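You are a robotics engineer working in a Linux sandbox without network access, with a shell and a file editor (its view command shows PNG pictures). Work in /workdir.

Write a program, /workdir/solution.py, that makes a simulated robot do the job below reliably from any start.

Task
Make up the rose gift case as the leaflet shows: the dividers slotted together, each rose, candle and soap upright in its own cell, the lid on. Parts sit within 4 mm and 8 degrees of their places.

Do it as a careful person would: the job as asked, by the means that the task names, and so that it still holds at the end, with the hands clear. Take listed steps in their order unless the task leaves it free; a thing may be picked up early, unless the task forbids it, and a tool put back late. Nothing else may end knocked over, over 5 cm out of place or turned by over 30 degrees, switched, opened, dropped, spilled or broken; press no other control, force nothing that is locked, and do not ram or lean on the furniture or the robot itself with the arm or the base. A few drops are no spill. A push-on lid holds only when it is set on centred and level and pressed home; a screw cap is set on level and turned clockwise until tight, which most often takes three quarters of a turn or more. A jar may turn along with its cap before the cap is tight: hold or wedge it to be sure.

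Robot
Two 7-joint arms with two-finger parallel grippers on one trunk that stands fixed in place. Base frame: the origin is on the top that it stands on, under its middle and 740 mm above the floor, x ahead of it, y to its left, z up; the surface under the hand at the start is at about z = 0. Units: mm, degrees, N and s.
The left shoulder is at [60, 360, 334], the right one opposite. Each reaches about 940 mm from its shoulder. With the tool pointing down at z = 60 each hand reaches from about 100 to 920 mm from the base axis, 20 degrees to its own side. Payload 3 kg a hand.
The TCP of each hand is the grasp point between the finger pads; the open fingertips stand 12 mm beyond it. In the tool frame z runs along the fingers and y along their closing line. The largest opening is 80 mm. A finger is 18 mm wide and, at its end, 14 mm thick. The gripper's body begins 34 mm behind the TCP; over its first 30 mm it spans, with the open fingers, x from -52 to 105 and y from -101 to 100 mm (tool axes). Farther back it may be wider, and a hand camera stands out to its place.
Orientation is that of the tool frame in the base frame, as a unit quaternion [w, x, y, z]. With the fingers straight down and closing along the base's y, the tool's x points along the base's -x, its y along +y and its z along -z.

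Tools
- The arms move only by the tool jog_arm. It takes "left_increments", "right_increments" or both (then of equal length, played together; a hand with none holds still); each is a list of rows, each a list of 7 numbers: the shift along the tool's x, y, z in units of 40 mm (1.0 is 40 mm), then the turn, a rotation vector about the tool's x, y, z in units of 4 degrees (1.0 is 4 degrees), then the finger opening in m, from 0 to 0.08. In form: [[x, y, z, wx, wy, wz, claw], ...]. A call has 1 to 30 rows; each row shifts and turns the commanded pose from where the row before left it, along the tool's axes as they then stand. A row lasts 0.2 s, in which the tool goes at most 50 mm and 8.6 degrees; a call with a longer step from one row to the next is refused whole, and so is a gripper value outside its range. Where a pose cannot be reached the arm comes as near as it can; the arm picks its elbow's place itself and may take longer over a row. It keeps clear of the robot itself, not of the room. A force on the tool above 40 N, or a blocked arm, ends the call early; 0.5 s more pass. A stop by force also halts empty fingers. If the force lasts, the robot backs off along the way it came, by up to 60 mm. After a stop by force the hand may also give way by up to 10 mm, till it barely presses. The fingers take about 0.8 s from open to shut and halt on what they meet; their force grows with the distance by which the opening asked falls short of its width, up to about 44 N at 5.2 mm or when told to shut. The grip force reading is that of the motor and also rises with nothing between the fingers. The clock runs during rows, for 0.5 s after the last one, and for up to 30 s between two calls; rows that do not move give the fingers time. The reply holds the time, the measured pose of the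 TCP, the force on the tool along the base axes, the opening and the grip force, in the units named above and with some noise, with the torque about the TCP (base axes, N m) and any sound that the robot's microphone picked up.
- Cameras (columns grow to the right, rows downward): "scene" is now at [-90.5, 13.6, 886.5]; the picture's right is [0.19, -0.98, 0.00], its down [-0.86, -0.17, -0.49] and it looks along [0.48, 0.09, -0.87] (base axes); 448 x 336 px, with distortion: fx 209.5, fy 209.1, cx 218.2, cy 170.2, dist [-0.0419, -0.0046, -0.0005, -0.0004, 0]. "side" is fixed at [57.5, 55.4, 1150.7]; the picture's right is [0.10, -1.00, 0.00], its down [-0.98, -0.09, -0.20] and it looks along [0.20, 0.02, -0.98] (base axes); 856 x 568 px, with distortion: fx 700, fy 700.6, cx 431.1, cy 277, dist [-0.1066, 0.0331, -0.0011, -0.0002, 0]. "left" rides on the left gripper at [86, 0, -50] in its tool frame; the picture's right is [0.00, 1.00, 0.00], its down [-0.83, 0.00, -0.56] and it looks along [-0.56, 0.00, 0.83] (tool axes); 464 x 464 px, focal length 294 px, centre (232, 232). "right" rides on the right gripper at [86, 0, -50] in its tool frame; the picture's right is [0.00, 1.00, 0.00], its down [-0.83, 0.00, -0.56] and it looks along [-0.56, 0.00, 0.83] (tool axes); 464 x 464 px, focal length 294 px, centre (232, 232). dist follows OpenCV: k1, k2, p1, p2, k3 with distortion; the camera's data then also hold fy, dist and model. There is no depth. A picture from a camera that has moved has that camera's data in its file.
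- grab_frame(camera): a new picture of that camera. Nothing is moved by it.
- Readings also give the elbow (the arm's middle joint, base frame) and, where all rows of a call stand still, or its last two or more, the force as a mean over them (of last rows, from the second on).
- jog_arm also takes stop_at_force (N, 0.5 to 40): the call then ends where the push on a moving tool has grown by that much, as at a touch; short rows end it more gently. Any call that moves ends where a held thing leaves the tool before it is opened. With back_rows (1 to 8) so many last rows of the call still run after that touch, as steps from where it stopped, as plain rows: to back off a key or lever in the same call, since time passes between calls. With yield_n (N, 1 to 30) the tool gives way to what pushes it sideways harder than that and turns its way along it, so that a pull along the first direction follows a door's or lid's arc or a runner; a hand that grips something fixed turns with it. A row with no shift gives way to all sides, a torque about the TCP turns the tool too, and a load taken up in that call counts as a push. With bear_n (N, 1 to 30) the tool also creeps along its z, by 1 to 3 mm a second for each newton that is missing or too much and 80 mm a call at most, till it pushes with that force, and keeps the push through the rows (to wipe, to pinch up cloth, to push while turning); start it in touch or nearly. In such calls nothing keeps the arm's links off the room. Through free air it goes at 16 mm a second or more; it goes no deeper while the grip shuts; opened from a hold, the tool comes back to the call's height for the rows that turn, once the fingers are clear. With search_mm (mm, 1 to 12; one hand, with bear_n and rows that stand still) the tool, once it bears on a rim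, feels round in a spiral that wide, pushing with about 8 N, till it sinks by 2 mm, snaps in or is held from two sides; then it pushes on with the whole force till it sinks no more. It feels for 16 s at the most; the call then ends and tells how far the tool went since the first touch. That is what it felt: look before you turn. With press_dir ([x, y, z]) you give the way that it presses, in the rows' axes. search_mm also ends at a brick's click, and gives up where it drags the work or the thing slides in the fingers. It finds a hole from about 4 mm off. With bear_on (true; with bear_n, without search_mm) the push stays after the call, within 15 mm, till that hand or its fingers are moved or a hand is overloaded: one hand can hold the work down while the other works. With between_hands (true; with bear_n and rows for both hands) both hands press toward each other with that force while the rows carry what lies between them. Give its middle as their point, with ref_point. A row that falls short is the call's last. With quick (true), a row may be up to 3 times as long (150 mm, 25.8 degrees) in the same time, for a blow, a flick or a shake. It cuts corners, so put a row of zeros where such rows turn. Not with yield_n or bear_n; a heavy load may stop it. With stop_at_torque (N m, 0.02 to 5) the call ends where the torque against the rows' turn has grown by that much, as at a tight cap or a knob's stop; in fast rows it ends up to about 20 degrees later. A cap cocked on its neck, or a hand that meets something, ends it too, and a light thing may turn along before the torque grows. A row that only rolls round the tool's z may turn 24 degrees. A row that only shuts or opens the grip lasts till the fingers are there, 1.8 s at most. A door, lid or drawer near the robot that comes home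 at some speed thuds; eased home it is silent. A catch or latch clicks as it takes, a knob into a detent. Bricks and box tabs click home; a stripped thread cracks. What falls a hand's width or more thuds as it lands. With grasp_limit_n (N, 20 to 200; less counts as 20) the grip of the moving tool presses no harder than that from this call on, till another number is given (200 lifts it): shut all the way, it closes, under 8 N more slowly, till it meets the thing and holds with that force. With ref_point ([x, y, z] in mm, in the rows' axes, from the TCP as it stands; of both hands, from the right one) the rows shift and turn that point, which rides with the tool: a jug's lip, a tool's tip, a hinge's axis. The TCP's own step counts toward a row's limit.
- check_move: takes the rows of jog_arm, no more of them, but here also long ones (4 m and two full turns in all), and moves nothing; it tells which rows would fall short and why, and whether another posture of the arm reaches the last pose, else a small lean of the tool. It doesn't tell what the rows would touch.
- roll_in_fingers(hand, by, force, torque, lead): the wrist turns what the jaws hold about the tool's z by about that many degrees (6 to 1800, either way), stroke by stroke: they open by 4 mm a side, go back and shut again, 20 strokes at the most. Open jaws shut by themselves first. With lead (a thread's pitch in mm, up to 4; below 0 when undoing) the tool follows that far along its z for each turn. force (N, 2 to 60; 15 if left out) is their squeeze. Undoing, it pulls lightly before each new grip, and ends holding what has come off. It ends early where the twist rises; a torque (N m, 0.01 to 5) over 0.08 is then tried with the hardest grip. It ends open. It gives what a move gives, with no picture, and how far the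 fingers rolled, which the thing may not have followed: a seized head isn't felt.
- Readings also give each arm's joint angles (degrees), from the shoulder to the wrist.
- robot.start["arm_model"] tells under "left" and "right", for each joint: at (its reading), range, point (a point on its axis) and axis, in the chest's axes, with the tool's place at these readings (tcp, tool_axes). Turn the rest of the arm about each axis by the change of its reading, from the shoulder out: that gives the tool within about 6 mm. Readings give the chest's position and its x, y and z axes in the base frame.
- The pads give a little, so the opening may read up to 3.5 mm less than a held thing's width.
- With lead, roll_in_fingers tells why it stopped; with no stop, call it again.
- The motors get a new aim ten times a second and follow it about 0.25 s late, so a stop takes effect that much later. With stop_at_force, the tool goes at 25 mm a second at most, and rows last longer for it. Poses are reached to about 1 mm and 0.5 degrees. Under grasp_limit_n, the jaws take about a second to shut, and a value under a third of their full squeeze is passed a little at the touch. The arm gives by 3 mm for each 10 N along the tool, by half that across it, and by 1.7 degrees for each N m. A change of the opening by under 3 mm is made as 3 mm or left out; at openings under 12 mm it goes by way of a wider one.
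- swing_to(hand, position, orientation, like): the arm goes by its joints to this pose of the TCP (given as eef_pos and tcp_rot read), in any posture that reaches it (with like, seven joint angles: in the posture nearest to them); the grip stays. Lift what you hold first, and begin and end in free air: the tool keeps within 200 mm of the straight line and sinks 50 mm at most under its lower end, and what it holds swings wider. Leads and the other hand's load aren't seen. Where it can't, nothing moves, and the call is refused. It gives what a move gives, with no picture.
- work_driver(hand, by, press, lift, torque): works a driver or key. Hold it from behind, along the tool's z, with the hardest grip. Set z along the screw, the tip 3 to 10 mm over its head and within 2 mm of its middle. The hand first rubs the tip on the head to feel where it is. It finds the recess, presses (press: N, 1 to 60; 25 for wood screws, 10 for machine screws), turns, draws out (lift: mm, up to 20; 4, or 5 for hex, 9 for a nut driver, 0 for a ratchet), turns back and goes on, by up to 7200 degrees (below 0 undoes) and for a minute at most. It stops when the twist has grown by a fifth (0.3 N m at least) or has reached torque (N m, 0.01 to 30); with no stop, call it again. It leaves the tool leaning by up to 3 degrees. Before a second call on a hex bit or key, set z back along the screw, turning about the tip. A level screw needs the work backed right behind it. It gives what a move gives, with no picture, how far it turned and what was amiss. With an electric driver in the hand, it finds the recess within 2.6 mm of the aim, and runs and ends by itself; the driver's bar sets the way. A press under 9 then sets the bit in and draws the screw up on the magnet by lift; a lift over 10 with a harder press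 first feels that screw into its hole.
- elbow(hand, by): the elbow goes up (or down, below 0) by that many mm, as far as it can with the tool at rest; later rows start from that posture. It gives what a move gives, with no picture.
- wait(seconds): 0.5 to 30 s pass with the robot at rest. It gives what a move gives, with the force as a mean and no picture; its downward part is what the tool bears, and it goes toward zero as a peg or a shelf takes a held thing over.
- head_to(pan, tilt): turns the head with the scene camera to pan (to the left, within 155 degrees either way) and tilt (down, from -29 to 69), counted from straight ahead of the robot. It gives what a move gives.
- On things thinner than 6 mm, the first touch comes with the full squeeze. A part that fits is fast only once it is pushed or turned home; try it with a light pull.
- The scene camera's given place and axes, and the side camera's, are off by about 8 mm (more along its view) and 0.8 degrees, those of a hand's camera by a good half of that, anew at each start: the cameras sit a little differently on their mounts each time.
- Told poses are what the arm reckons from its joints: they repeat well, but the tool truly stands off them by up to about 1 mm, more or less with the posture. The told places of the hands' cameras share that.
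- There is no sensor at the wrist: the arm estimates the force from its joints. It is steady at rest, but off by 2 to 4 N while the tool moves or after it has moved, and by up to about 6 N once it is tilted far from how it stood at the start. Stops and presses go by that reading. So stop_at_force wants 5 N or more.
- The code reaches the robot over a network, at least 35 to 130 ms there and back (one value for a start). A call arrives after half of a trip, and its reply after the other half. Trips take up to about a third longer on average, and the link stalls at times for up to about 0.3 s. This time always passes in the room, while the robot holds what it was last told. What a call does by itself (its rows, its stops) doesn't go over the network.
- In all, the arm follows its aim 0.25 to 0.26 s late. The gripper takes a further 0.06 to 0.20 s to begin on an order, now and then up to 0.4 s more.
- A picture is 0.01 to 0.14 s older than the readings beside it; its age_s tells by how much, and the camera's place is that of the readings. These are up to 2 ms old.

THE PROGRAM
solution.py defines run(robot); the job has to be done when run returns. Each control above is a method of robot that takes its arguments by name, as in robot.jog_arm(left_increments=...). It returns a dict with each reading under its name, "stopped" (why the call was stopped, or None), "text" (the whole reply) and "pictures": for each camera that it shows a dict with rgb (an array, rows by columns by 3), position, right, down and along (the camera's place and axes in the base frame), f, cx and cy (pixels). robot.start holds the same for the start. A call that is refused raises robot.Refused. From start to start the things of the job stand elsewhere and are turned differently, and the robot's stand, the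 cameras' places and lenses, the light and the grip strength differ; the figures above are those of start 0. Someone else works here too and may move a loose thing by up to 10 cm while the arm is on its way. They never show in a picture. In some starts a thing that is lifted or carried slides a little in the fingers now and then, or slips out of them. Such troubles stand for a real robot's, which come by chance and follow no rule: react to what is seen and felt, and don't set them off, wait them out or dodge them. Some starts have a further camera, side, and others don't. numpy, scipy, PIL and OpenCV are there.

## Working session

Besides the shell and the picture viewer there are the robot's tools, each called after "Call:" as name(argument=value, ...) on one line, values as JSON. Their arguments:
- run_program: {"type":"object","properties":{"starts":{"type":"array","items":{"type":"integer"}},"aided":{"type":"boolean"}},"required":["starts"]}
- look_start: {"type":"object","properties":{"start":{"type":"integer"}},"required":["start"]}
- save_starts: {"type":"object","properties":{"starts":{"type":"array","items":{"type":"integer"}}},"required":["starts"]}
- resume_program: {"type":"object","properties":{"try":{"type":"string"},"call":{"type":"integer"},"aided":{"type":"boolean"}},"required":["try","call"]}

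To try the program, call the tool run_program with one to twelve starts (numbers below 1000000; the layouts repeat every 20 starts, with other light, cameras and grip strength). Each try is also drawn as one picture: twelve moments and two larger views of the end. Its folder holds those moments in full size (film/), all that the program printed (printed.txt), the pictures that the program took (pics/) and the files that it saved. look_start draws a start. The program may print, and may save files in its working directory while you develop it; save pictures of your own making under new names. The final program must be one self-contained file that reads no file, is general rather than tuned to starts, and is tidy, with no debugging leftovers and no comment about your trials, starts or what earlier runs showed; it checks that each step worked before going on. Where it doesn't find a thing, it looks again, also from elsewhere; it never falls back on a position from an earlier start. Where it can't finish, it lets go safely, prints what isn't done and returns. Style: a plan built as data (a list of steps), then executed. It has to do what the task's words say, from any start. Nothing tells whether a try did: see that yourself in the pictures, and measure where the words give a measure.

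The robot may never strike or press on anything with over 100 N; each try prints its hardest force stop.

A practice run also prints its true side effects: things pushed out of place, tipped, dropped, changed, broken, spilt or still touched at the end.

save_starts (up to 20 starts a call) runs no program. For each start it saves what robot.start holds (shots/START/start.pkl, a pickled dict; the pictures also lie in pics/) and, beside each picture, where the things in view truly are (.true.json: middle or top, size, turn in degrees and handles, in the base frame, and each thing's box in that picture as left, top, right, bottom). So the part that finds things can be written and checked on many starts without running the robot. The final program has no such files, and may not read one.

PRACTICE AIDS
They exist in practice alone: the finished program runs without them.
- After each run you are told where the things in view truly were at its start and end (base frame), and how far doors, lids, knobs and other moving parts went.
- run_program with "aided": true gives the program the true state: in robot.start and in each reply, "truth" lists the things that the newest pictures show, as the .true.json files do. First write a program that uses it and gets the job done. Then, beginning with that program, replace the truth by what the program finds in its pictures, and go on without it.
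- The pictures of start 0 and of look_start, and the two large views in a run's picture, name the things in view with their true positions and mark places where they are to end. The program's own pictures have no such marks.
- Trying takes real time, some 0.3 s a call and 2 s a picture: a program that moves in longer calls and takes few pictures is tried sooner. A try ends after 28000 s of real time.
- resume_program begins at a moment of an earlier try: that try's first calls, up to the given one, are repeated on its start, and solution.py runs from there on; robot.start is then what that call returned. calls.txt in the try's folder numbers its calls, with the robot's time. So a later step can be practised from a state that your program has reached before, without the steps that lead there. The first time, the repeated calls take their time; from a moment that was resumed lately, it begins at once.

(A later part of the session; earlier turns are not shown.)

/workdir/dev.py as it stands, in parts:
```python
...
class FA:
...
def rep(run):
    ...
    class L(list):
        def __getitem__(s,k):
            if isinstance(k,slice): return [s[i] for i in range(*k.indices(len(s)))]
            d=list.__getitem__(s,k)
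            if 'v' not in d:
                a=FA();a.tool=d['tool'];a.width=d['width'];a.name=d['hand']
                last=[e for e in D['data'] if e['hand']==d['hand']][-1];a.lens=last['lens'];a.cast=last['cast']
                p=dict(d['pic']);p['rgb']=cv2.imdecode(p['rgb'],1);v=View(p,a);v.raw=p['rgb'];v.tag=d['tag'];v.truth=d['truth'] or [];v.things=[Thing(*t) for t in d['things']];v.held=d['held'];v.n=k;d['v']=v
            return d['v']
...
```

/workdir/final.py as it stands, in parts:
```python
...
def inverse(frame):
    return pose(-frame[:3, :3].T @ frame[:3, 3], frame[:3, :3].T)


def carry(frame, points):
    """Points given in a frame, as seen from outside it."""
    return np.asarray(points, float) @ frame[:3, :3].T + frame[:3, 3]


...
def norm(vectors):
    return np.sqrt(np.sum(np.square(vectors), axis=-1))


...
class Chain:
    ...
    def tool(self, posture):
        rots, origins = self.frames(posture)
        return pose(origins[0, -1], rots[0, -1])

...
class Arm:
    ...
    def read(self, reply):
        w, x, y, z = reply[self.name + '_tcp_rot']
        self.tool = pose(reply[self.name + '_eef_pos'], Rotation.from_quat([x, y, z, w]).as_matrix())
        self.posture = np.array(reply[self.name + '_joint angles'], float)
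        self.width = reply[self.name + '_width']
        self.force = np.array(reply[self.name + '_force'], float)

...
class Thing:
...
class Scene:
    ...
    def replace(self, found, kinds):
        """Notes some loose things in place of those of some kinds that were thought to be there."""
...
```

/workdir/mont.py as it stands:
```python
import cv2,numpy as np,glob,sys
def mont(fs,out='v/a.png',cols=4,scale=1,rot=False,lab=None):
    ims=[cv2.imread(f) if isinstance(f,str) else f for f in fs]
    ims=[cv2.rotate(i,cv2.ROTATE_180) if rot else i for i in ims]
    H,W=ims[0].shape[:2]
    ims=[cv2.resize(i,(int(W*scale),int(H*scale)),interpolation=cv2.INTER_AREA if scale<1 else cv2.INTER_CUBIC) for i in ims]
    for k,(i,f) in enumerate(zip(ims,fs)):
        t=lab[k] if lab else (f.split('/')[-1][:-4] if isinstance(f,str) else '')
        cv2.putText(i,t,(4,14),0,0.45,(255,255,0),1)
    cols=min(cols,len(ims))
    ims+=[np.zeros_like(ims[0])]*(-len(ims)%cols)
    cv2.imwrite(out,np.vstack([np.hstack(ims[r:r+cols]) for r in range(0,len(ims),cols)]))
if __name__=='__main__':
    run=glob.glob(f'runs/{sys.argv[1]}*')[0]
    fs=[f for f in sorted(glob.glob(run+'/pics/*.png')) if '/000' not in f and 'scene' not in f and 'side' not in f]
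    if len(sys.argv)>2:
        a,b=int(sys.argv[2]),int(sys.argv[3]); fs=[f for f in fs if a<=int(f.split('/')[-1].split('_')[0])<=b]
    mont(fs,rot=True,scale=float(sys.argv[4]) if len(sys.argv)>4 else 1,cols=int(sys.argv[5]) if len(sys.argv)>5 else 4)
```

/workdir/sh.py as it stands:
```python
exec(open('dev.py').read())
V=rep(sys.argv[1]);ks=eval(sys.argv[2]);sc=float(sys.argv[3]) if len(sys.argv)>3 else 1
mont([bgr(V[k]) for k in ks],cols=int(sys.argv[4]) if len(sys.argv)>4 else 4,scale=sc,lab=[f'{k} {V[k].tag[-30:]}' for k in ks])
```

View /workdir/runs/010_start0/film.png

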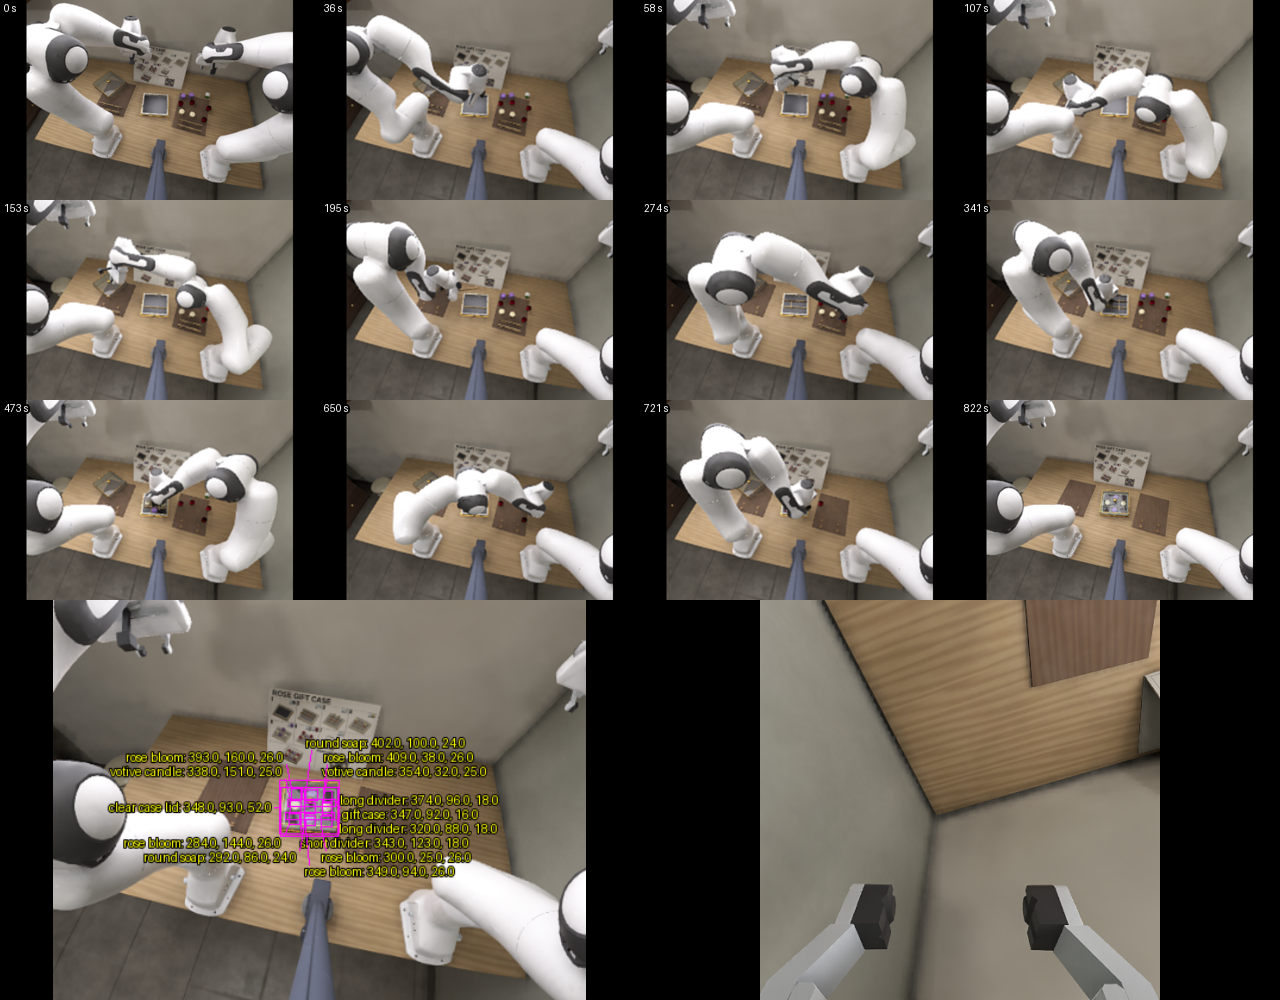

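```bash
cd /workdir; cat > lg.sh <<'E'
grep -v -e '##' -e '  pic' runs/$1/log.txt | cut -c1-${2:-170}
E
sh lg.sh 010_start0 | grep -v -e '^found' -e '^choose' -e '^case True' | head -150
```

```text
lid 1.51 [442.3 488.7   7.5] 421 610
[-660.  785.] [('case', 347.0, 93.0, 0.0, 0), ('leaflet', 538.0, 120.0, 0.0, 0), ('lid', 442.0, 489.0, 7.0, 3), ('long divider', 268.0, 425.0, 21.0, 0), ('long divider', 
===== long divider at (0, 0.5)
lid 1.36 [442.  488.8   7.4] 518 599
hold right long divider [268.  423.5  21. ] [-45.    0.   27.7] 168.0 180.0 [ 43.6  58.7  40.2  81.3 -44.3  43.7   9.1]
hold right long divider [268.  423.5  21. ] [-60.    0.   27.7] 168.0 180.0 [ 27.4  75.1  67.4  83.4 -75.8  58.8  19.7]
hold right long divider [268.  423.5  21. ] [-18.    0.   18.7] 168.0 180.0 [ 43.2  68.2  48.1  70.7 -53.7  50.7  10.3]
divider [-0.  -0.4 -0. ] 88 90 1.5
gripped 2.5
divider [0. 0. 0.] 0 9 -0.5
lowered [0.2 0.1 1.5] [-0.3 -0.7 -0.3]
sunk [ 0.  -0.2 -0.6] [ 0.  -0.   0.1] [1. 1.] [86 86]
offset 0.74
===== long divider at (0, -0.5)
lid 1.36 [443.7 490.9   6.6] 404 488
hold right long divider [229.2 427.5  21. ] [-18.    0.   23.7] 168.0 180.0 [ 44.2  67.8  50.3  72.9 -56.6  51.4  15.1]
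hold right long divider [229.2 427.5  21. ] [-18.    0.   27.7] 168.0 180.0 [ 44.1  67.4  50.4  73.  -56.3  51.6  15. ]
hold right long divider [229.2 427.5  21. ] [-18.    0.   30.7] 168.0 180.0 [ 44.1  67.1  50.4  73.1 -56.1  51.7  15. ]
hold left long divider [229.2 427.5  21. ] [60. -0. 31.] 180.0 -0.0 [  27.5    9.4  -73.4  160.  -151.9  -19.5   14.1]
divider [-0.   1.5  0.1] 88 90 -1.5
gripped 2.1
divider [ 0.   0.9 -0.3] 7 7 0.3
lowered [ 0.5  0.8 -0.1] [-0.1  0.1  0.9]
sunk [ 0.  -0.6 -1.2] [ 0.  -0.1  0.1] [1. 1.] [86 86]
offset 1.57
===== short divider at (0.5, 0)
hold left short divider [ 248.3 -183.4   21. ] [12. -0. 19.] 180.0 -0.0 [ 63.9  25.9   6.2 124.   -5.4  30.3 -21.9]
divider [-0.   0.2  0. ] 81 81 -0.1
gripped 2.5
divider [-0. -0. -0.] 17 36 -0.7
lowered [ 0.6 -0.1 -2. ] [0.  0.1 0.5]
sunk [-0.  -0.2 -0.9] [ 0.   0.2 -0.2] [1. 1.] [77 77]
offset 1.25
===== short divider at (-0.5, 0)
hold left short divider [ 208.4 -178.6   21. ] [12. -0. 24.] 180.0 -0.0 [ 65.8  23.4   7.9 127.6  -6.4  29.3 -17.3]
divider [ 0.   0.4 -0. ] 81 81 -1.1
gripped 2.3
divider [ 0.   0.2 -0. ] 28 41 -0.5
lowered [ 1.6  0.9 -0.8] [-0.2  0.   0.4]
sunk [-0.   0.  -0.6] [-0.  0.  0.] [1. 1.] [77 77]
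offset 0.62
===== candle at (1, 0)
hold left candle [ 306.2 -188.8   28. ] [ 0.  0. 39.] 180.0 120.0 [ 61.   28.    4.9 116.1  -3.9  36.    8.4]
round [ 1.4 -1.3  0. ] 0.34 0.73
gripped 37.2
lowered [ 0.9  0.2 -1.8] [-0.6 -1.  -0.1]
in cell [-10.1  -0.    2.5] 5.79
offset False
===== candle at (-1, 0)
hold left candle [ 316.2 -110.6   28. ] [ 0.  0. 39.] 180.0 135.0 [ 73.3  20.1 -11.3 130.2   7.7  30.2  11. ]
round [-0.2 -1.9  0. ] 0.28 0.71
gripped 36.5
lowered [ 0.9  0.  -0.7] [-0.5  0.2 -0. ]
in cell None inf
offset False
===== soap at (0, 1)
hold right soap [ 478.1 -174.8   28. ] [ 0.  0. 39.] 180.0 165.0 [ 23.7  10.4   0.2 145.8  -0.1  23.8  38.9]
round [ 1.4 -0.7  0. ] 0.3 0.98
gripped 39.9
lowered [ 0.3 -0.2  0.5] [-0.7  0.2 -0.4]
in cell [ 1.2 -0.5  3.9] 0.69
offset 4.1
===== soap at (0, -1)
hold right soap [ 457.2 -109.8   28. ] [ 0.  0. 39.] 180.0 -135.0 [ 29.2  11.8   2.8 143.5  -1.4  24.7 -11.8]
round [ 0.3  0.2 -0. ] 0.29 0.99
gripped 39.5
lowered [-0.1  0.4  1. ] [ 0.8 -0.1 -0.4]
in cell [ 0.6 -0.8  5.2] 0.42
offset 5.26
===== white rose at (0, 0)
lid 1.01 [ 358.6 -112.5   11.6] 20 278
closely [ 510.4 -306.2   18.7] 78.01 [ 1.  -0.1  0.2]
hold right white rose [ 510.4 -306.2   18.7] [ 0.  0. 28.] 120.0 -7.15 [   2.5   21.7    2.7  129.4    3.8   46.6 -170.8]
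round [ 3.8 -1.2  0. ] 1.05 0.88
gripped 39.7
put down at [ 515. -375.   28.] 120.1
left 6.6
===== white rose at (0, 0)
lid 1.08 [ 436.9 -103.9   10.5] 20 312
hold right white rose [ 515.1 -373.3   20. ] [ 0.  0. 39.] 180.0 -60.0 [  -2.7   11.5    1.   146.    -0.5   22.5 -121.3]
round [-1.3  1.1 -0. ] 1.57 0.83
gripped 39.3
lowered [ 0.3 -0.8  1.3] [ 0.2 -0.1 -0.3]
in cell [ 1.4 -6.3 12.2] 9.52
offset False
===== red rose at (1, 1)
lid 1.03 [381.8 -88.9  -3.6] 69 475
hold right red rose [ 411.1 -183.9   28. ] [ 0.  0. 39.] 180.0 -150.0 [ 31.3   2.8  -4.6 157.5   0.6  19.7  -3.8]
round [0.2 0.4 0. ] 0.49 0.93
gripped 39.9
lowered [0.4 0.6 2. ] [-0.2 -0.1 -0.6]
in cell [-1.4 -0.3 -0.3] 0.97
offset 1.46
===== red rose at (1, -1)
lid 1.03 [393.7 -98.7   8.6] 38 457
hold left red rose [ 385.1 -309.8   28. ] [ 0.  0. 39.] 180.0 120.0 [64.3 50.7 -0.2 75.2  0.2 54.1  4. ]
round [-0.5 -1.8  0. ] 0.47 0.9
gripped 39.3
case False [1.4 0.6 0.2] [0.5] 16 33
lowered [ 0.9 -0.3 -1.1] [ 0.7  0.4 -0.5]
in cell [-0.5  0.   0.3] 0.83
offset 0.54
===== red rose at (-1, 1)
hold left red rose [ 284.4 -278.    28. ] [ 0.  0. 39.] 180.0 90.0 [ 65.6  38.7   5.7  97.3  -5.1  44.3 -16.3]
round [-0.6 -0.4  0. ] 0.44 0.92
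gripped 39.5
lowered [ 1.  -0.1 -1. ] [-0.3 -0.2 -0.1]
in cell [ 0.5 -0.4 -0. ] 0.82
offset 0.65
===== red rose at (-1, -1)
hold left red rose [383.1 -99.5  28. ] [ 0.  0. 39.] 180.0 120.0 [ 56.3  22.9  -1.3 124.9   1.   32.2  -5.8]
round [ 0.9 -0.4  0. ] 0.6 0.92
gripped 39.9
lowered [ 1.1  0.7 -0.4] [-0.1 -0.4 -0.3]
in cell [-0.2  0.9 -0.1] 0.86
offset 0.9
===== lid
lid 1.68 [442.  489.2   6.8] 640 736
hold left lid [442.  489.2   6.8] [ 0.   0.  71.5] 180.0 135.0 [ 40.1  -0.3 -59.7 152.7   3.3  30.5  -5.7]
lid [0.  0.  0.2 0.2 0.1 0. ] [0.9 0.9 0.9] [368 368 251]
gripped 21.6
in hand [ 0.  -0.5  0.1  0.3 -0.2 -0. ] [0.7] 68
lowered [ 0.9  0.1 -4.3] [-0.2 -0.1  0.2]
lid on [ 1.  -0.6 -1. ] [ 0.5 -0.2 -0. ] [0.6 0.5]
offset 2.61
cpu 109.09
```

```bash
cd /workdir && sh lg.sh 010_start4 | cut -c1-150 | head -70; echo; sh lg.sh 010_start13 | cut -c1-150| head -90
```

```text
lid 1.77 [384.4 312.8   8.3] 544 892
[-790.  720.] [('case', 353.0, -19.0, 0.0, 0), ('leaflet', 522.0, -44.0, 0.0, 0), ('lid', 384.0, 313.0, 8.0, 0), ('long divider', 246.0, 338.0, 21.0, 
===== long divider at (0, 0.5)
lid 1.9 [385.7 315.    7.8] 652 697
found [('lid', 386.0, 315.0, 8.0, 0), ('long divider', 247.0, 336.0, 21.0, 0), ('long divider', 208.0, 341.0, 21.0, 0)]
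choose 64 [('r', 87), ('r', 87), ('r', 87), ('l', 23), ('l', 22), ('l', 20)]
hold right long divider [247.1 336.4  21. ] [-18.   0.  28.] 180.0 180.0 [ 29.4  69.9  65.   85.  -66.1  68.6  23.6]
hold right long divider [247.1 336.4  21. ] [-18.   0.  31.] 180.0 180.0 [ 29.3  69.7  65.2  85.  -66.   68.8  23.6]
hold right long divider [247.1 336.4  21. ] [-45.   0.  31.] 180.0 180.0 [ 28.8  60.1  57.8  93.4 -57.3  60.6  23. ]
hold left long divider [247.1 336.4  21. ] [18.  -0.  30.7] 168.0 -0.0 [ -12.9    5.6  -11.9  162.6 -148.3  -21.6   26.3]
hold left long divider [247.1 336.4  21. ] [-18.    0.   30.7] 168.0 180.0 [ 35.4   5.2   4.2 162.9 149.1 -21.  -29. ]
hold left long divider [247.1 336.4  21. ] [45.  -0.  30.7] 168.0 -0.0 [ -11.6    7.2  -18.7  160.3 -149.4  -23.4   22. ]
choose 8 [('r', 107), ('r', 106), ('r', 105), ('l', 72), ('l', 71), ('l', 70)]
hold right lid [385.7 315.    7.8] [ 0.   0.  71.5] 180.0 135.0 [63.  48.7  1.9 73.8 -2.2 57.4 28.9]
lid [-0.2  0.2  0.3  0.3 -0.  -0. ] [1.  0.9 0.9] [329 368 234]
gripped 21.6
put down at [389.4 324.5  72. ] 179.98
left 10.0
===== long divider at (0, 0.5)
lid 1.95 [389.9 325.2   7.7] 597 621
found [('lid', 390.0, 325.0, 8.0, 1), ('long divider', 247.0, 336.0, 21.0, 0), ('long divider', 208.0, 341.0, 21.0, 0)]
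choose 75 [('r', 89), ('r', 89), ('r', 88), ('l', 24), ('l', 22), ('l', 21)]
hold right long divider [247.2 336.4  21. ] [-18.   0.  31.] 180.0 180.0 [ 29.3  69.6  65.2  85.  -65.9  68.8  23.6]
hold right long divider [247.2 336.4  21. ] [-18.   0.  28.] 180.0 180.0 [ 29.4  69.8  64.9  85.  -66.   68.5  23.6]
hold right long divider [247.2 336.4  21. ] [-45.   0.  31.] 180.0 180.0 [ 28.9  60.   57.7  93.4 -57.2  60.6  23. ]
hold left long divider [247.2 336.4  21. ] [18.  -0.  30.7] 168.0 -0.0 [ -12.8    5.6  -12.   162.5 -148.3  -21.7   26.3]
hold left long divider [247.2 336.4  21. ] [-18.    0.   30.7] 168.0 180.0 [ 35.4   5.2   4.2 162.9 149.1 -21.  -29. ]
hold left long divider [247.2 336.4  21. ] [45.  -0.  30.7] 168.0 -0.0 [ -11.6    7.3  -18.8  160.3 -149.4  -23.4   22. ]
choose 8 [('r', 107), ('r', 106), ('r', 105), ('l', 74), ('l', 73), ('l', 73)]
hold right lid [389.9 325.2   7.7] [ 0.   0.  71.5] 180.0 135.0 [63.4 51.3  1.7 69.  -2.2 59.5 28.9]
lid [-0.1  0.1  0.1  0.4  0.1  0. ] [1.  0.9 0.8] [285 336 233]
gripped 21.6
put down at [389.8 324.9  71.8] 179.74
left 10.1
===== long divider at (0, 0.5)
lid 1.91 [389.3 325.1   7.6] 587 622
found [('lid', 389.0, 325.0, 8.0, 1), ('long divider', 247.0, 336.0, 21.0, 0), ('long divider', 208.0, 341.0, 21.0, 0)]
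choose 82 [('r', 89), ('r', 89), ('r', 88), ('l', 24), ('l', 23), ('l', 21)]
hold right long divider [247.1 336.4  21. ] [-18.   0.  31.] 180.0 180.0 [ 29.3  69.7  65.2  85.  -65.9  68.8  23.6]
hold right long divider [247.1 336.4  21. ] [-18.   0.  28.] 180.0 180.0 [ 29.4  69.9  65.   85.  -66.1  68.6  23.6]
hold right long divider [247.1 336.4  21. ] [-18.   0.  24.] 180.0 180.0 [ 29.5  70.1  64.7  84.9 -66.3  68.3  23.7]
hold left long divider [247.1 336.4  21. ] [18.  -0.  30.7] 168.0 -0.0 [ -12.9    5.5  -11.9  162.6 -148.4  -21.6   26.3]
hold left long divider [247.1 336.4  21. ] [-18.    0.   30.7] 168.0 180.0 [ 35.5   5.2   4.2 162.9 149.1 -21.  -29. ]
hold left long divider [247.1 336.4  21. ] [45.  -0.  30.7] 168.0 -0.0 [ -11.6    7.2  -18.7  160.3 -149.4  -23.4   22. ]
choose 8 [('r', 107), ('r', 106), ('r', 105), ('l', 65), ('l', 65), ('l', 64)]
hold right lid [389.3 325.1   7.6] [ 0.   0.  71.5] 180.0 135.0 [63.3 51.2  1.8 69.3 -2.3 59.4 28.9]
lid [-0.3  0.   0.3  0.3  0.  -0.1] [1.  0.9 0.9] [287 335 232]
gripped 21.6
put down at [390.2 325.2  71.5] 179.81
left 9.4
===== long divider at (0, 0.5)
lid 1.77 [391.9 325.7   7.7] 589 629
found [('lid', 392.0, 326.0, 8.0, 1), ('long divider', 247.0, 336.0, 21.0, 0), ('long divider', 208.0, 341.0, 21.0, 0)]
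choose 75 [('r', 77), ('r', 72), ('r', 62), ('l', 21), ('l', 20), ('l', 18)]
hold right long divider [247.3 336.4  21. ] [-72.    0.   30.7] 168.0 180.0 [ 63.5  32.2  10.1 115.6  -9.1  21.   -2. ]
divider [ 0.   1.1 -0. ] 90 90 -0.7
gripped 2.2
divider [0. 0. 0.] 0 0 -0.7
case True [0.1 0.3 0.1] [1.] 144 80
lowered [0.5 0.5 3.6] [ 0.6  0.  -0.3]
case True [-0.  -0.3 -0.1] [1.  0.8] 256 228
sunk [ 1.8  0.1 -0.5] [-0.  -0.2  0.3] [1. 1.] [86 86]
offset 1.92
===== long divider at (0, -0.5)
found [('long divider', 208.0, 341.0, 21.0, 0)]
choose 42 [('r', 41), ('r', 37), ('l', -19), ('l', -25), ('l', -27)]
hold right long divider [207.5 341.5  21. ] [-72.    0.   30.7] 168.0 180.0 [ 77.6  31.    0.1 116.9   2.2  20.1  -5.9]
hold right long divider [207.5 341.5  21. ] [-72.    0.   27.7] 168.0 180.0 [ 77.6  31.4   0.1 116.8   2.2  19.8  -5.9]
hold left long divider [207.5 341.5  21. ] [72.  -0.  30.7] 168.0 -0.0 [ -13.8    6.2  -28.7  163.1 -152.6  -23.3   12.7]
hold left long divider [207.5 341.5  21. ] [-72.    0.   30.7] 168.0 180.0 [ 10.7   7.   49.1 164.7 147.  -23.8  -6.5]

lid 1.57 [374.5 382.8   5. ] 715 830
[-755.  770.] [('case', 235.0, 4.0, 0.0, 0), ('leaflet', 490.0, 12.0, 0.0, 0), ('lid', 374.0, 383.0, 5.0, 3), ('long divider', 206.0, 297.0, 21.0, 0),
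===== long divider at (0, 0.5)
lid 1.31 [374.  384.5   7.9] 436 558
found [('lid', 374.0, 384.0, 8.0, 3), ('long divider', 206.0, 297.0, 21.0, 0), ('long divider', 166.0, 297.0, 21.0, 0)]
choose 96 [('r', 88), ('r', 62), ('r', 59), ('l', 33), ('l', 42), ('l', 31)]
hold right long divider [205.9 297.5  21. ] [-60.    0.   27.7] 168.0 180.0 [ 57.8  29.4  16.5 122.7 -13.1  18.   -7.8]
divider [ 0.   0.7 -0. ] 90 90 -0.3
gripped 2.3
divider [0. 0. 0.] 0 0 -0.5
case True [-0.1  0.1  0.2] [1.] 134 87
lowered [ 0.4  1.8 -0.7] [-0.1 -0.3  0.5]
case True [ 0.2 -0.2 -0. ] [0.8 0.8] 269 193
sunk [-1.8  0.2 -0.8] [0.  0.3 0.4] [0.9 1. ] [86 86]
offset 2.25
===== long divider at (0, -0.5)
lid 1.28 [373.6 384.6   8.6] 294 350
found [('lid', 374.0, 385.0, 9.0, 3), ('long divider', 166.0, 297.0, 21.0, 0), ('red rose', 290.0, -428.0, 23.0, 89), ('red rose', 347.0, -277.0, 28.0
choose 55 [('r', 85), ('r', 84), ('r', 80), ('l', 51), ('l', 44), ('l', 15)]
hold right long divider [165.8 296.5  21. ] [-72.    0.   27.7] 168.0 180.0 [ 29.6  38.3  46.2 123.2 -54.5  26.7  24.1]
divider [ 0.   0.3 -0.1] 90 90 0.3
gripped 2.3
divider [0. 0. 0.] 0 0 None
case True [-1.4  1.1  0. ] [0.7] 88 73
lowered [-0.4 -0.2  1.2] [ 0.6 -0.3  7.2]
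case True [ 0.8 -1.  -0. ] [0.9 0.8] 268 213
sunk [ 1.8  0.1 -0.6] [-0.  -0.1  0.1] [0.9 1. ] [86 86]
offset 1.87
===== short divider at (0.5, 0)
found [('short divider', 215.0, -298.0, 21.0, 0), ('short divider', 175.0, -301.0, 21.0, 0), ('red rose', 280.0, -373.0, 28.0, 0), ('red rose', 328.0,
choose 146 [('r', 37), ('r', 33), ('r', 33), ('l', 95), ('l', 92), ('l', 94)]
hold left short divider [ 214.6 -297.6   21. ] [55.  -0.  27.7] 168.0 -0.0 [ 66.6  29.    8.5 121.9  -5.5  17.7  -6.8]
divider [ 0.   0.8 -0.5] 81 81 -2.1
gripped 2.3
divider [0. 0. 0.] 0 0 4.7
case True [ 1.3  0.5 -0.7] [0.9] 92 122
lowered [-0.3  1.9 -0.3] [ 0.  -0.7 14.3]
case True [-0.3  0.5 -0. ] [0.7 0.9] 271 190
sunk [-0.   0.3 15.5] [-0.  -6.6 -0.3] [1. 1.] [77 77]
offset 25.17
TROUBLE the short divider is not at its place
===== short divider at (0.5, 0)
choose 84 [('r', 108), ('r', 105), ('r', 107), ('l', 114), ('l', 115), ('l', 113)]
hold left short divider [227.5  34.3  33.9] [-12.   0.  19.] 180.0 180.0 [-38.3  55.   81.  153.5 -73.1  51.9 -61.3]
divider [ 0.  -1.3  0.2] 78 81 None
gripped 2.7
divider [ 0.  -0.5 -0.1] 13 23 None
case True [ 0.7 -0.2 -0. ] [1.] 89 84
lowered [1.1 2.4 1.7] [ 0.6 -0.5 13.7]
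case True [-0.6  0.4  0.1] [0.7 0.9] 267 182
sunk [-0.   1.1 15.4] [-0.  -6.6 -0.5] [1. 1.] [77 77]
offset 25.06
TROUBLE the short divider is not at its place
===== short divider at (0.5, 0)
choose 83 [('r', 107), ('r', 106), ('r', 107), ('l', 115), ('l', 113), ('l', 116)]
hold left short divider [227.5  33.6  33.8] [-45.   0.  24.] 180.0 180.0 [-42.   62.3  81.5 150.9 -76.   59.  -64.8]
divider [ 0.  -0.8  0. ] 79 81 None
gripped 2.3
divider [ 0.   0.1 -0. ] 3 3 None
case True [ 0.9 -0.3 -0.1] [1.] 97 103
lowered [-0.3  1.   2.6] [ 0.7 -0.2  9.6]
case True [-0.8  0.3  0.1] [0.7 0.9] 281 178
sunk [-0.  -0.3 15.3] [ 0.  -6.5 -0.8] [1. 1.] [77 77]
offset 24.97
TROUBLE the short divider is not at its place
===== short divider at (0.5, 0)
choose 83 [('r', 106), ('r', 105), ('r', 105), ('l', 115), ('l', 112), ('l', 116)]
hold left short divider [227.1  35.   33.7] [-45.   0.  24.] 180.0 180.0 [-43.2  68.7  82.2 150.8 -79.5  64.7 -64. ]
divider [ 0.  -0.9  0.1] 79 81 None
gripped 2.3
divider [ 0.  -0.1  0. ] 2 2 None
case True [ 0.8 -0.3 -0.1] [1.] 95 100
lowered [0.1 0.4 2.1] [ 0.3 -0.5  9.5]
case True [-0.7  0.1  0. ] [0.7 0.9] 282 182
sunk [-0.   0.5 15.3] [-0.  -6.6 -0.2] [0.9 0.9] [77 77]
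offset 24.96
TROUBLE the short divider is not at its place
===== short divider at (0.5, 0)
choose 83 [('r', 108), ('r', 105), ('r', 107), ('l', 115), ('l', 113), ('l', 117)]
hold left short divider [227.6  34.4  33.7] [-45.   0.  24.] 180.0 180.0 [-41.8  59.5  81.2 151.2 -74.5  56.5 -65.3]
divider [ 0.  -0.8  0.1] 78 81 None
gripped 2.3
divider [ 0.  -0.2  0. ] 2 2 None
case True [ 0.7 -0.2 -0. ] [1.] 94 103
lowered [-1.4  0.8  2.4] [ 0.6 -0.5  9.9]
case True [-0.7  0.2  0.1] [0.7 0.9] 280 179
sunk [-0.   0.2 15.4] [ 0.  -6.5 -0.6] [0.9 0.9] [77 77]
offset 24.91
TROUBLE the short divider is not at its place
cpu 48.63
```

```bash
cd /workdir && grep -e '  pic' -e '=====' runs/010_start13/log.txt | sed -n 16,48p | cut -c1-80; grep -n -A14 'hold right long divider \[247.1 336.4  21. \] \[-18.   0.  28' runs/010_start4/log.txt | cut -c1-330 | head -60
```

```text
  pic 15 prepare/calibrate
===== long divider at (0, 0.5)
  pic 16 find/look_around/pair_over
  pic 17 find/look_around/pair_over
  pic 18 work/attempt/take
  pic 19 work/attempt/set_in/hover_over
  pic 20 check/inspect/pair_over
  pic 21 check/inspect/pair_over
===== long divider at (0, -0.5)
  pic 22 find/look_around/pair_over
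  pic 23 find/look_around/pair_over
  pic 24 work/attempt/take
  pic 25 work/attempt/set_in/hover_over
  pic 26 check/inspect/pair_over
  pic 27 check/inspect/pair_over
===== short divider at (0.5, 0)
  pic 28 find/look_around/pair_over
  pic 29 find/look_around/pair_over
  pic 30 work/attempt/take
  pic 31 work/attempt/set_in/hover_over
  pic 32 check/inspect/pair_over
  pic 33 check/inspect/pair_over
===== short divider at (0.5, 0)
  pic 34 work/attempt/take
  pic 35 work/attempt/set_in/hover_over
  pic 36 check/inspect/pair_over
  pic 37 check/inspect/pair_over
===== short divider at (0.5, 0)
  pic 38 work/attempt/take
  pic 39 work/attempt/set_in/hover_over
  pic 40 check/inspect/pair_over
  pic 41 check/inspect/pair_over
===== short divider at (0.5, 0)
48:hold right long divider [247.1 336.4  21. ] [-18.   0.  28.] 180.0 180.0 [ 29.4  69.9  65.   85.  -66.1  68.6  23.6]
49-  ## 71 jog_a r 89.8 [287.1 330.9 239.4] [67 36  4 80  8 62 83] 2 F [1.5 0.1 0.3] w 12.0  
50-  ## 72 swing r 91.7 [438.7 196.4 240.1] [ 36  40  30  76 -21  84  52] 0 F [ 0.5  0.7 -0.4] w 12.0  
51-  ## swing_to REFUSED it found no way there; nothing moved
52-  ## 75 jog_a r 93.9 [438.  197.2 300.5] [ 37  38  30  70 -20  92  50] 3 F [ 0.8  0.6 -0.5] w 12.0  
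53-  ## swing_to REFUSED it found no way there; nothing moved
54-hold right long divider [247.1 336.4  21. ] [-18.   0.  31.] 180.0 180.0 [ 29.3  69.7  65.2  85.  -66.   68.8  23.6]
55-  ## 77 jog_a r 95.7 [438.  197.2 300.3] [ 37  38  30  70 -20  92  50] 2 F [ 0.8  0.5 -0.4] w 12.0  
56-  ## swing_to REFUSED it found no way there; nothing moved
57-  ## 80 jog_a r 97.9 [437.5 197.3 360.4] [ 39  38  30  61 -19 100  49] 3 F [ 1.   0.5 -1.3] w 12.0  
58-  ## swing_to REFUSED it found no way there; nothing moved
59-hold right long divider [247.1 336.4  21. ] [-45.   0.  31.] 180.0 180.0 [ 28.8  60.1  57.8  93.4 -57.3  60.6  23. ]
60-  ## 82 jog_a r 99.7 [437.5 197.2 360.4] [ 39  38  30  61 -19 100  49] 2 F [ 0.9  0.5 -1.3] w 12.0  
61-  ## swing_to REFUSED it found no way there; nothing moved
62-  ## swing_to REFUSED it found no way there; nothing moved
--
276:hold right long divider [247.1 336.4  21. ] [-18.   0.  28.] 180.0 180.0 [ 29.4  69.9  65.   85.  -66.1  68.6  23.6]
277-  ## 289 jog_a r 368.2 [271.  348.2 378.9] [ 41  39  44  68 -13  74  69] 2 F [1.5 0.5 0.6] w 11.8  
278-  ## swing_to REFUSED it found no way there; nothing moved
279-  ## 292 jog_a r 370.5 [270.9 349.4 439.4] [ 46  40  43  56 -13  84  70] 3 F [ 0.6 -0.8  1. ] w 11.8  
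280-  ## swing_to REFUSED it found no way there; nothing moved
281-  ## check_move right hand would fall short: row 1, 2, 3 (row 1: the arm would meet the robot's body; short by 23.0 mm and 5.0 degrees; no clear posture reaches the l
282-  ## check_move right hand would fall short: row 1, 2, 3, 4 (row 1: the arm would meet the other arm; short by 29.0 mm and 30.0 degrees; no clear posture reaches the 
283-hold right long divider [247.1 336.4  21. ] [-18.   0.  24.] 180.0 180.0 [ 29.5  70.1  64.7  84.9 -66.3  68.3  23.7]
284-  ## 296 jog_a r 372.7 [270.9 349.4 439.1] [ 46  40  43  56 -13  84  70] 2 F [ 0.6 -0.8  1.1] w 11.8  
285-  ## swing_to REFUSED it found no way there; nothing moved
286-  ## 298 swing r 375.6 [355.4 339.5 398.9] [ 46  33  31  70 -21  67  16] 0 F [ 0.  -0.3  1.4] w 11.8  
287-  ## swing_to REFUSED it found no way there; nothing moved
288-  ## 301 jog_a r 377.7 [356.1 339.4 459.2] [ 49  35  31  58 -21  77  14] 3 F [ 1.6 -1.   1.4] w 11.8  
289-  ## swing_to REFUSED it found no way there; nothing moved
290-  ## swing_to REFUSED it found no way there; nothing moved
```

```bash
cd /workdir && python3 sh.py 010_start13 '[28,29,30,31,32,33,34,35]' 1 4; grep -h 'check_move' runs/010_*/log.txt | sed 's/.*(row/(row/' | cut -c1-200 | sed 's/[0-9.]\+/N/g' | sort | uniq -c | sort -rn | head -20; for s in 0 4 7 13; do grep -c REFUSED runs/010_start$s/log.txt; done
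```

```text
     43 (row N: the arm would meet the robot's body; short by N mm and N degrees; no clear posture reaches the l
     23 (row N: the arm would meet the robot's body; short by N mm and N degrees; no clear posture reaches the last
     22 (row N: the arm would meet the robot's body; short by N mm and N degrees; no clear posture reaches the last 
      8 (row N: the arm would meet the robot's body; short by N mm and N degrees; no clear posture reaches the la
      4 (row N: the arm would meet the robot's body; short by N mm and N degrees; no clear posture reaches the las
      4 (row N: the arm would meet the other arm; short by N mm and N degrees; no clear posture reaches the last
      2 (row N: the arm would meet the robot's body; short by N mm and N degrees; no clear posture reaches the 
      2 (row N: the arm would meet the robot's body; short by N mm and N degrees; no clear posture reaches the
      2 (row N: the arm would meet the robot's body; short by N mm and N degrees; no clear posture reaches th
      2 (row N: the arm would meet the other arm; short by N mm and N degrees; no clear posture reaches the last po
      2 (row N: the arm would meet the other arm; short by N mm and N degrees; no clear posture reaches the l
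      1 (row N: the arm would meet the other arm; short by N mm and N degrees; no clear posture reaches the last pose 
      1 (row N: the arm would meet the other arm; short by N mm and N degrees; no clear posture reaches the 
8
231
0
0
```

View /workdir/v/a.png

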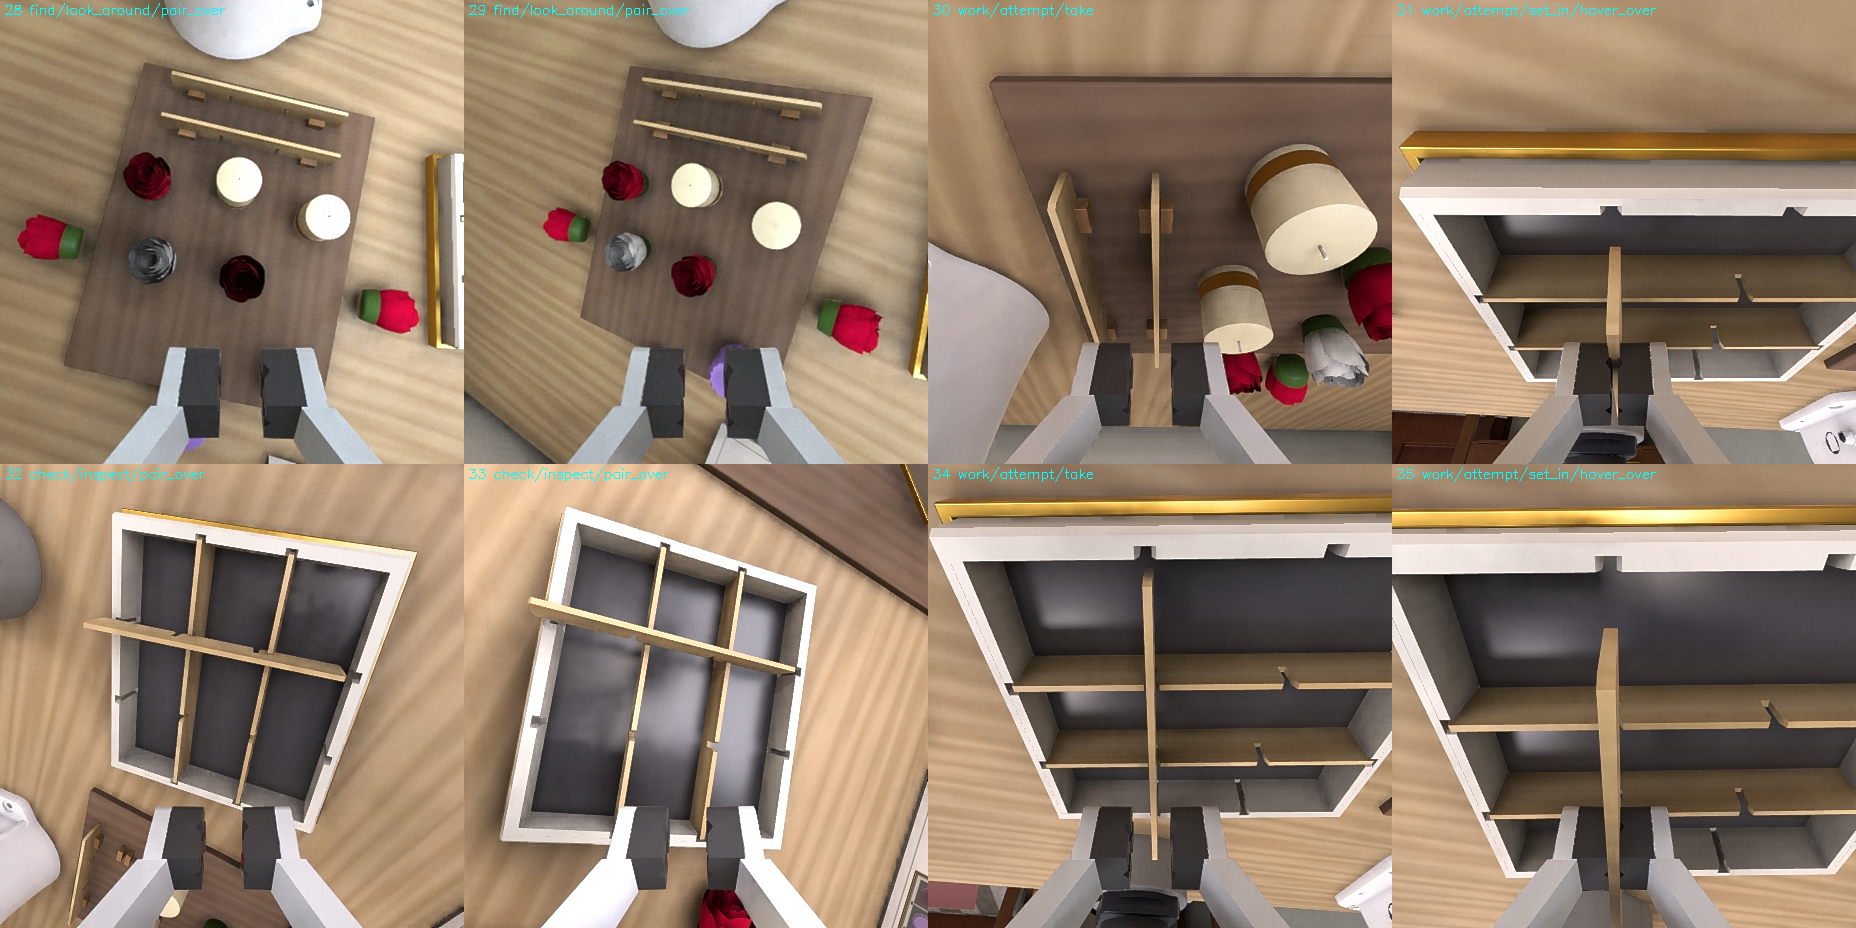

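```bash
cd /workdir && cat > t2.py <<'E'
exec(open('dev.py').read().replace("Thing(*t) for","Thing(*t) for"))
for run in ('010_start13','010_start0','010_start7','010_start4'):
    V=rep(run)
    for k in range(len(V)):
        d=list.__getitem__(V,k)
        if d['held'] and 'hover' in d['tag']:
            v=V[k];fr=v.tool@inverse(v.held[1]);kind=v.held[0]
            t=min([t for t in v.truth if 'centre' in t],key=lambda t:norm(np.array(t['centre'])-carry(fr,(0,0,20))))
            print(run,k,kind,v.held[1][:3,3],'true in believed',carry(inverse(fr),t['centre']),{a:b for a,b in t.items() if a not in('name','centre','box')} if 'divider' in kind else '')
E
python3 t2.py | cut -c1-200; grep -A22 'hold left short divider \[ 214' runs/010_start13/log.txt | cut -c1-160
```

```text
010_start13 19 long divider [-60.1   0.   27.5] true in believed [-0.52  0.85 14.  ] {'size': [186.0, 3.0, 26.0], 'yaw': -76.0, 'tilt': 0, 'foot_top_z': [51.0, 78.0]}
010_start13 25 long divider [-71.41  -0.    28.  ] true in believed [0.02 0.25 0.3 ] {'size': [186.0, 3.0, 26.0], 'yaw': -76.0, 'tilt': 5, 'foot_top_z': [30.0, 71.0]}
010_start13 31 short divider [54.56  0.   27.2 ] true in believed [-1.18 -0.16  1.48] {'size': [168.0, 3.0, 26.0], 'yaw': -165.0, 'tilt': 5, 'foot_top_z': [31.0, 72.0]}
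010_start13 35 short divider [-12.24   0.    19.31] true in believed [ 9.19  0.21 13.04] {'size': [168.0, 3.0, 26.0], 'yaw': -166.0, 'tilt': 1, 'foot_top_z': [50.0, 78.0]}
010_start13 39 short divider [-44.7    0.    24.57] true in believed [11.44  0.35 13.13] {'size': [168.0, 3.0, 26.0], 'yaw': -166.0, 'tilt': 0, 'foot_top_z': [51.0, 78.0]}
010_start13 43 short divider [-44.98  -0.    24.44] true in believed [11.84  0.24 13.14] {'size': [168.0, 3.0, 26.0], 'yaw': -166.0, 'tilt': 1, 'foot_top_z': [50.0, 78.0]}
010_start13 47 short divider [-45.16  -0.    23.92] true in believed [13.47 -0.12 13.01] {'size': [168.0, 3.0, 26.0], 'yaw': -166.0, 'tilt': 0, 'foot_top_z': [51.0, 78.0]}
010_start0 19 long divider [-18.07   0.    18.5 ] true in believed [-0.86  0.68 12.72] {'size': [186.0, 3.0, 26.0], 'yaw': -83.0, 'tilt': 0, 'foot_top_z': [50.0, 77.0]}
010_start0 25 long divider [60.44  0.   31.4 ] true in believed [ 0.44 -0.01 13.37] {'size': [186.0, 3.0, 26.0], 'yaw': -83.0, 'tilt': 0, 'foot_top_z': [50.0, 77.0]}
010_start0 31 short divider [12.4 -0.  18.9] true in believed [-0.48 -0.35 13.52] {'size': [168.0, 3.0, 26.0], 'yaw': -172.0, 'tilt': 0, 'foot_top_z': [49.0, 75.0]}
010_start0 37 short divider [11.81 -0.   24.1 ] true in believed [ 0.2  -0.19 13.09] {'size': [168.0, 3.0, 26.0], 'yaw': -172.0, 'tilt': 0, 'foot_top_z': [51.0, 77.0]}
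010_start0 43 candle [-0.09  0.15 38.8 ] true in believed [ 1.05 -0.65 20.59] 
010_start0 49 candle [ 0.1 -0.1 39.4] true in believed [-0.12 -0.67 20.5 ] 
010_start0 55 soap [ 0.57 -0.15 39.4 ] true in believed [-0.69  0.58 19.4 ] 
010_start0 61 soap [-0.02 -0.02 39.1 ] true in believed [-0.56 -0.6  19.7 ] 
010_start0 73 white rose [-0.1   0.18 39.3 ] true in believed [ 0.17 -0.23 24.  ] 
010_start0 79 red rose [-0.12 -0.07 39.2 ] true in believed [-0.43 -1.01 21.1 ] 
010_start0 85 red rose [-0.27  0.47 39.2 ] true in believed [-0.22  0.75 20.9 ] 
010_start0 86 red rose [-0.27  0.47 39.2 ] true in believed [-0.51 -0.01 21.15] 
010_start0 87 red rose [-0.27  0.47 39.2 ] true in believed [ 0.44  0.21 22.95] 
010_start0 88 red rose [-0.27  0.47 39.2 ] true in believed [ 0.12  0.61 23.4 ] 
010_start0 94 red rose [-0.    0.44 38.9 ] true in believed [ 0.12  1.15 21.7 ] 
010_start0 100 red rose [ 0.16 -0.28 38.6 ] true in believed [-0.59  0.21 21.4 ] 
010_start0 106 lid [-0.08  0.08 71.04] true in believed [ 0.54 -0.35 40.65] 
010_start7 19 long divider [-44.98   0.    30.8 ] true in believed [-0.4  -0.28 13.04] {'size': [186.0, 3.0, 26.0], 'yaw': -174.0, 'tilt': 0, 'foot_top_z': [50.0, 77.0]}
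010_start7 25 long divider [-17.77   0.    31.5 ] true in believed [ 0.12 -0.02 13.28] {'size': [186.0, 3.0, 26.0], 'yaw': -174.0, 'tilt': 0, 'foot_top_z': [50.0, 77.0]}
010_start7 31 short divider [45.04  0.   24.4 ] true in believed [ 0.25 -0.9  12.79] {'size': [168.0, 3.0, 26.0], 'yaw': -84.0, 'tilt': 0, 'foot_top_z': [51.0, 78.0]}
010_start7 37 short divider [55.27 -0.   24.3 ] true in believed [-0.21 -0.75 13.57] {'size': [168.0, 3.0, 26.0], 'yaw': -84.0, 'tilt': 0, 'foot_top_z': [51.0, 77.0]}
010_start7 43 candle [-0.33  0.57 39.1 ] true in believed [ 0.57 -1.08 19.71] 
010_start7 51 candle [-0.07 -0.28 39.6 ] true in believed [ 0.29  0.23 27.4 ] 
010_start7 57 soap [-0.11  0.03 38.6 ] true in believed [-3.26  0.44 27.5 ] 
010_start7 63 soap [-0.26  0.26 38.7 ] true in believed [-1.29  0.13 18.6 ] 
010_start7 71 white rose [-0.04  0.07 39.3 ] true in believed [-0.69  1.35 21.1 ] 
010_start7 77 red rose [-0.28  0.48 39.1 ] true in believed [-0.1  -0.05 21.4 ] 
010_start7 83 red rose [-0.03 -0.1  39.3 ] true in believed [ 0.37 -0.21 21.3 ] 
010_start7 89 red rose [-0.05  0.19 40.1 ] true in believed [-0.17 -0.3  20.5 ] 
010_start7 95 red rose [-0.21  0.36 38.8 ] true in believed [-0.3   0.42 20.6 ] 
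010_start7 101 lid [-0.01  0.01 71.29] true in believed [ 0.52 -0.   40.29] 
010_start4 31 long divider [-71.6  -0.   30.9] true in believed [ 0.88  0.09 12.82] {'size': [186.0, 3.0, 26.0], 'yaw': -17.0, 'tilt': 0, 'foot_top_z': [51.0, 77.0]}
hold left short divider [ 214.6 -297.6   21. ] [55.  -0.  27.7] 168.0 -0.0 [ 66.6  29.    8.5 121.9  -5.5  17.7  -6.8]
  ## 142 swing r 182.2 [ 399.4 -470.   560.1] [-13 -33  -3 117  -2  96   4] 0 F [-1.   0.3 -1. ] w 11.8  
  ## 143 jog_a l 184.0 [399.9 470.2 559.6] [-14 -33  -3 117  -2  96   4] 2 F [-0.6  0.8  1.7] w 12.5  
  ## 144 swing l 186.3 [486.6 -53.1 266.9] [ 39   8   5 120  -5  44  -3] 0 F [1.7 1.9 0.8] w 12.5  
  ## 145 swing l 187.9 [ 209.1 -234.1   92.8] [ 66  29   9 122  -7  18  -6] 0 F [0.3 0.2 1.6] w 12.5  
  pic 30 work/attempt/take
divider [ 0.   0.8 -0.5] 81 81 -2.1
  ## 149 jog_a l 190.4 [ 210.5 -240.    73.6] [ 66  32   9 120  -8  16  -6] 2 F [ 0.7 -0.3  1. ] w 12.5  
  ## 150 jog_a l 192.6 [ 210.9 -245.4   36.3] [ 67  38   8 117  -8  14  -5] 8 F [0.9 2.5 2.4] w 12.5  
  ## 151 jog_a l 193.4 [ 210.1 -245.3   35.3] [ 67  38   8 117  -9  13  -5] 1 F [0.5 1.6 1. ] w 12.5  
  ## 152 jog_a l 194.6 [ 210.2 -245.3   35.2] [ 67  38   8 117  -8  13  -5] 2 F [0.6 0.6 1.2] w 2.3  
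gripped 2.3
  ## 153 jog_a l 195.5 [ 210.1 -245.    47.6] [ 67  36   8 118  -8  14  -5] 2 F [ 1.3  1.7 -0.8] w 2.3  
  ## 154 jog_a l 196.9 [ 210.  -244.5   97.1] [ 65  30  10 120  -7  19  -6] 4 F [-0.1  1.3  1.3] w 2.3  
  ## 156 jog_a l 200.3 [279.9  46.9  77.4] [  -8   15   55  156   -4   21 -115] 13 F [0.2 1.4 2.4] w 2.3  
  pic 31 work/attempt/set_in/hover_over
divider [0. 0. 0.] 0 0 4.7
case True [ 1.3  0.5 -0.7] [0.9] 92 122
  ## 159 jog_a l 202.8 [274.6  46.6  62.4] [  -2   18   49  156   -8   19 -111] 2 F [0.3 2.8 1. ] w 2.3  
  ## 160 jog_a l 204.9 [274.8  46.   47. ] [   3   20   43  155  -13   17 -109] 11 F [-0.3  1.9 -0.3] w 2.3 stopped in row 8 (left hand): the force on the tool 
lowered [-0.3  1.9 -0.3] [ 0.  -0.7 14.3]
  ## 161 jog_a l 206.1 [274.8  45.9  47. ] [   3   20   43  155  -13   17 -109] 2 F [-0.2  1.9 -0.2] w 12.2  
  ## 162 jog_a l 207.7 [283.   48.1 104.5] [ -18    8   68  156    7   27 -122] 5 F [1.  2.1 1.5] w 12.2  
```

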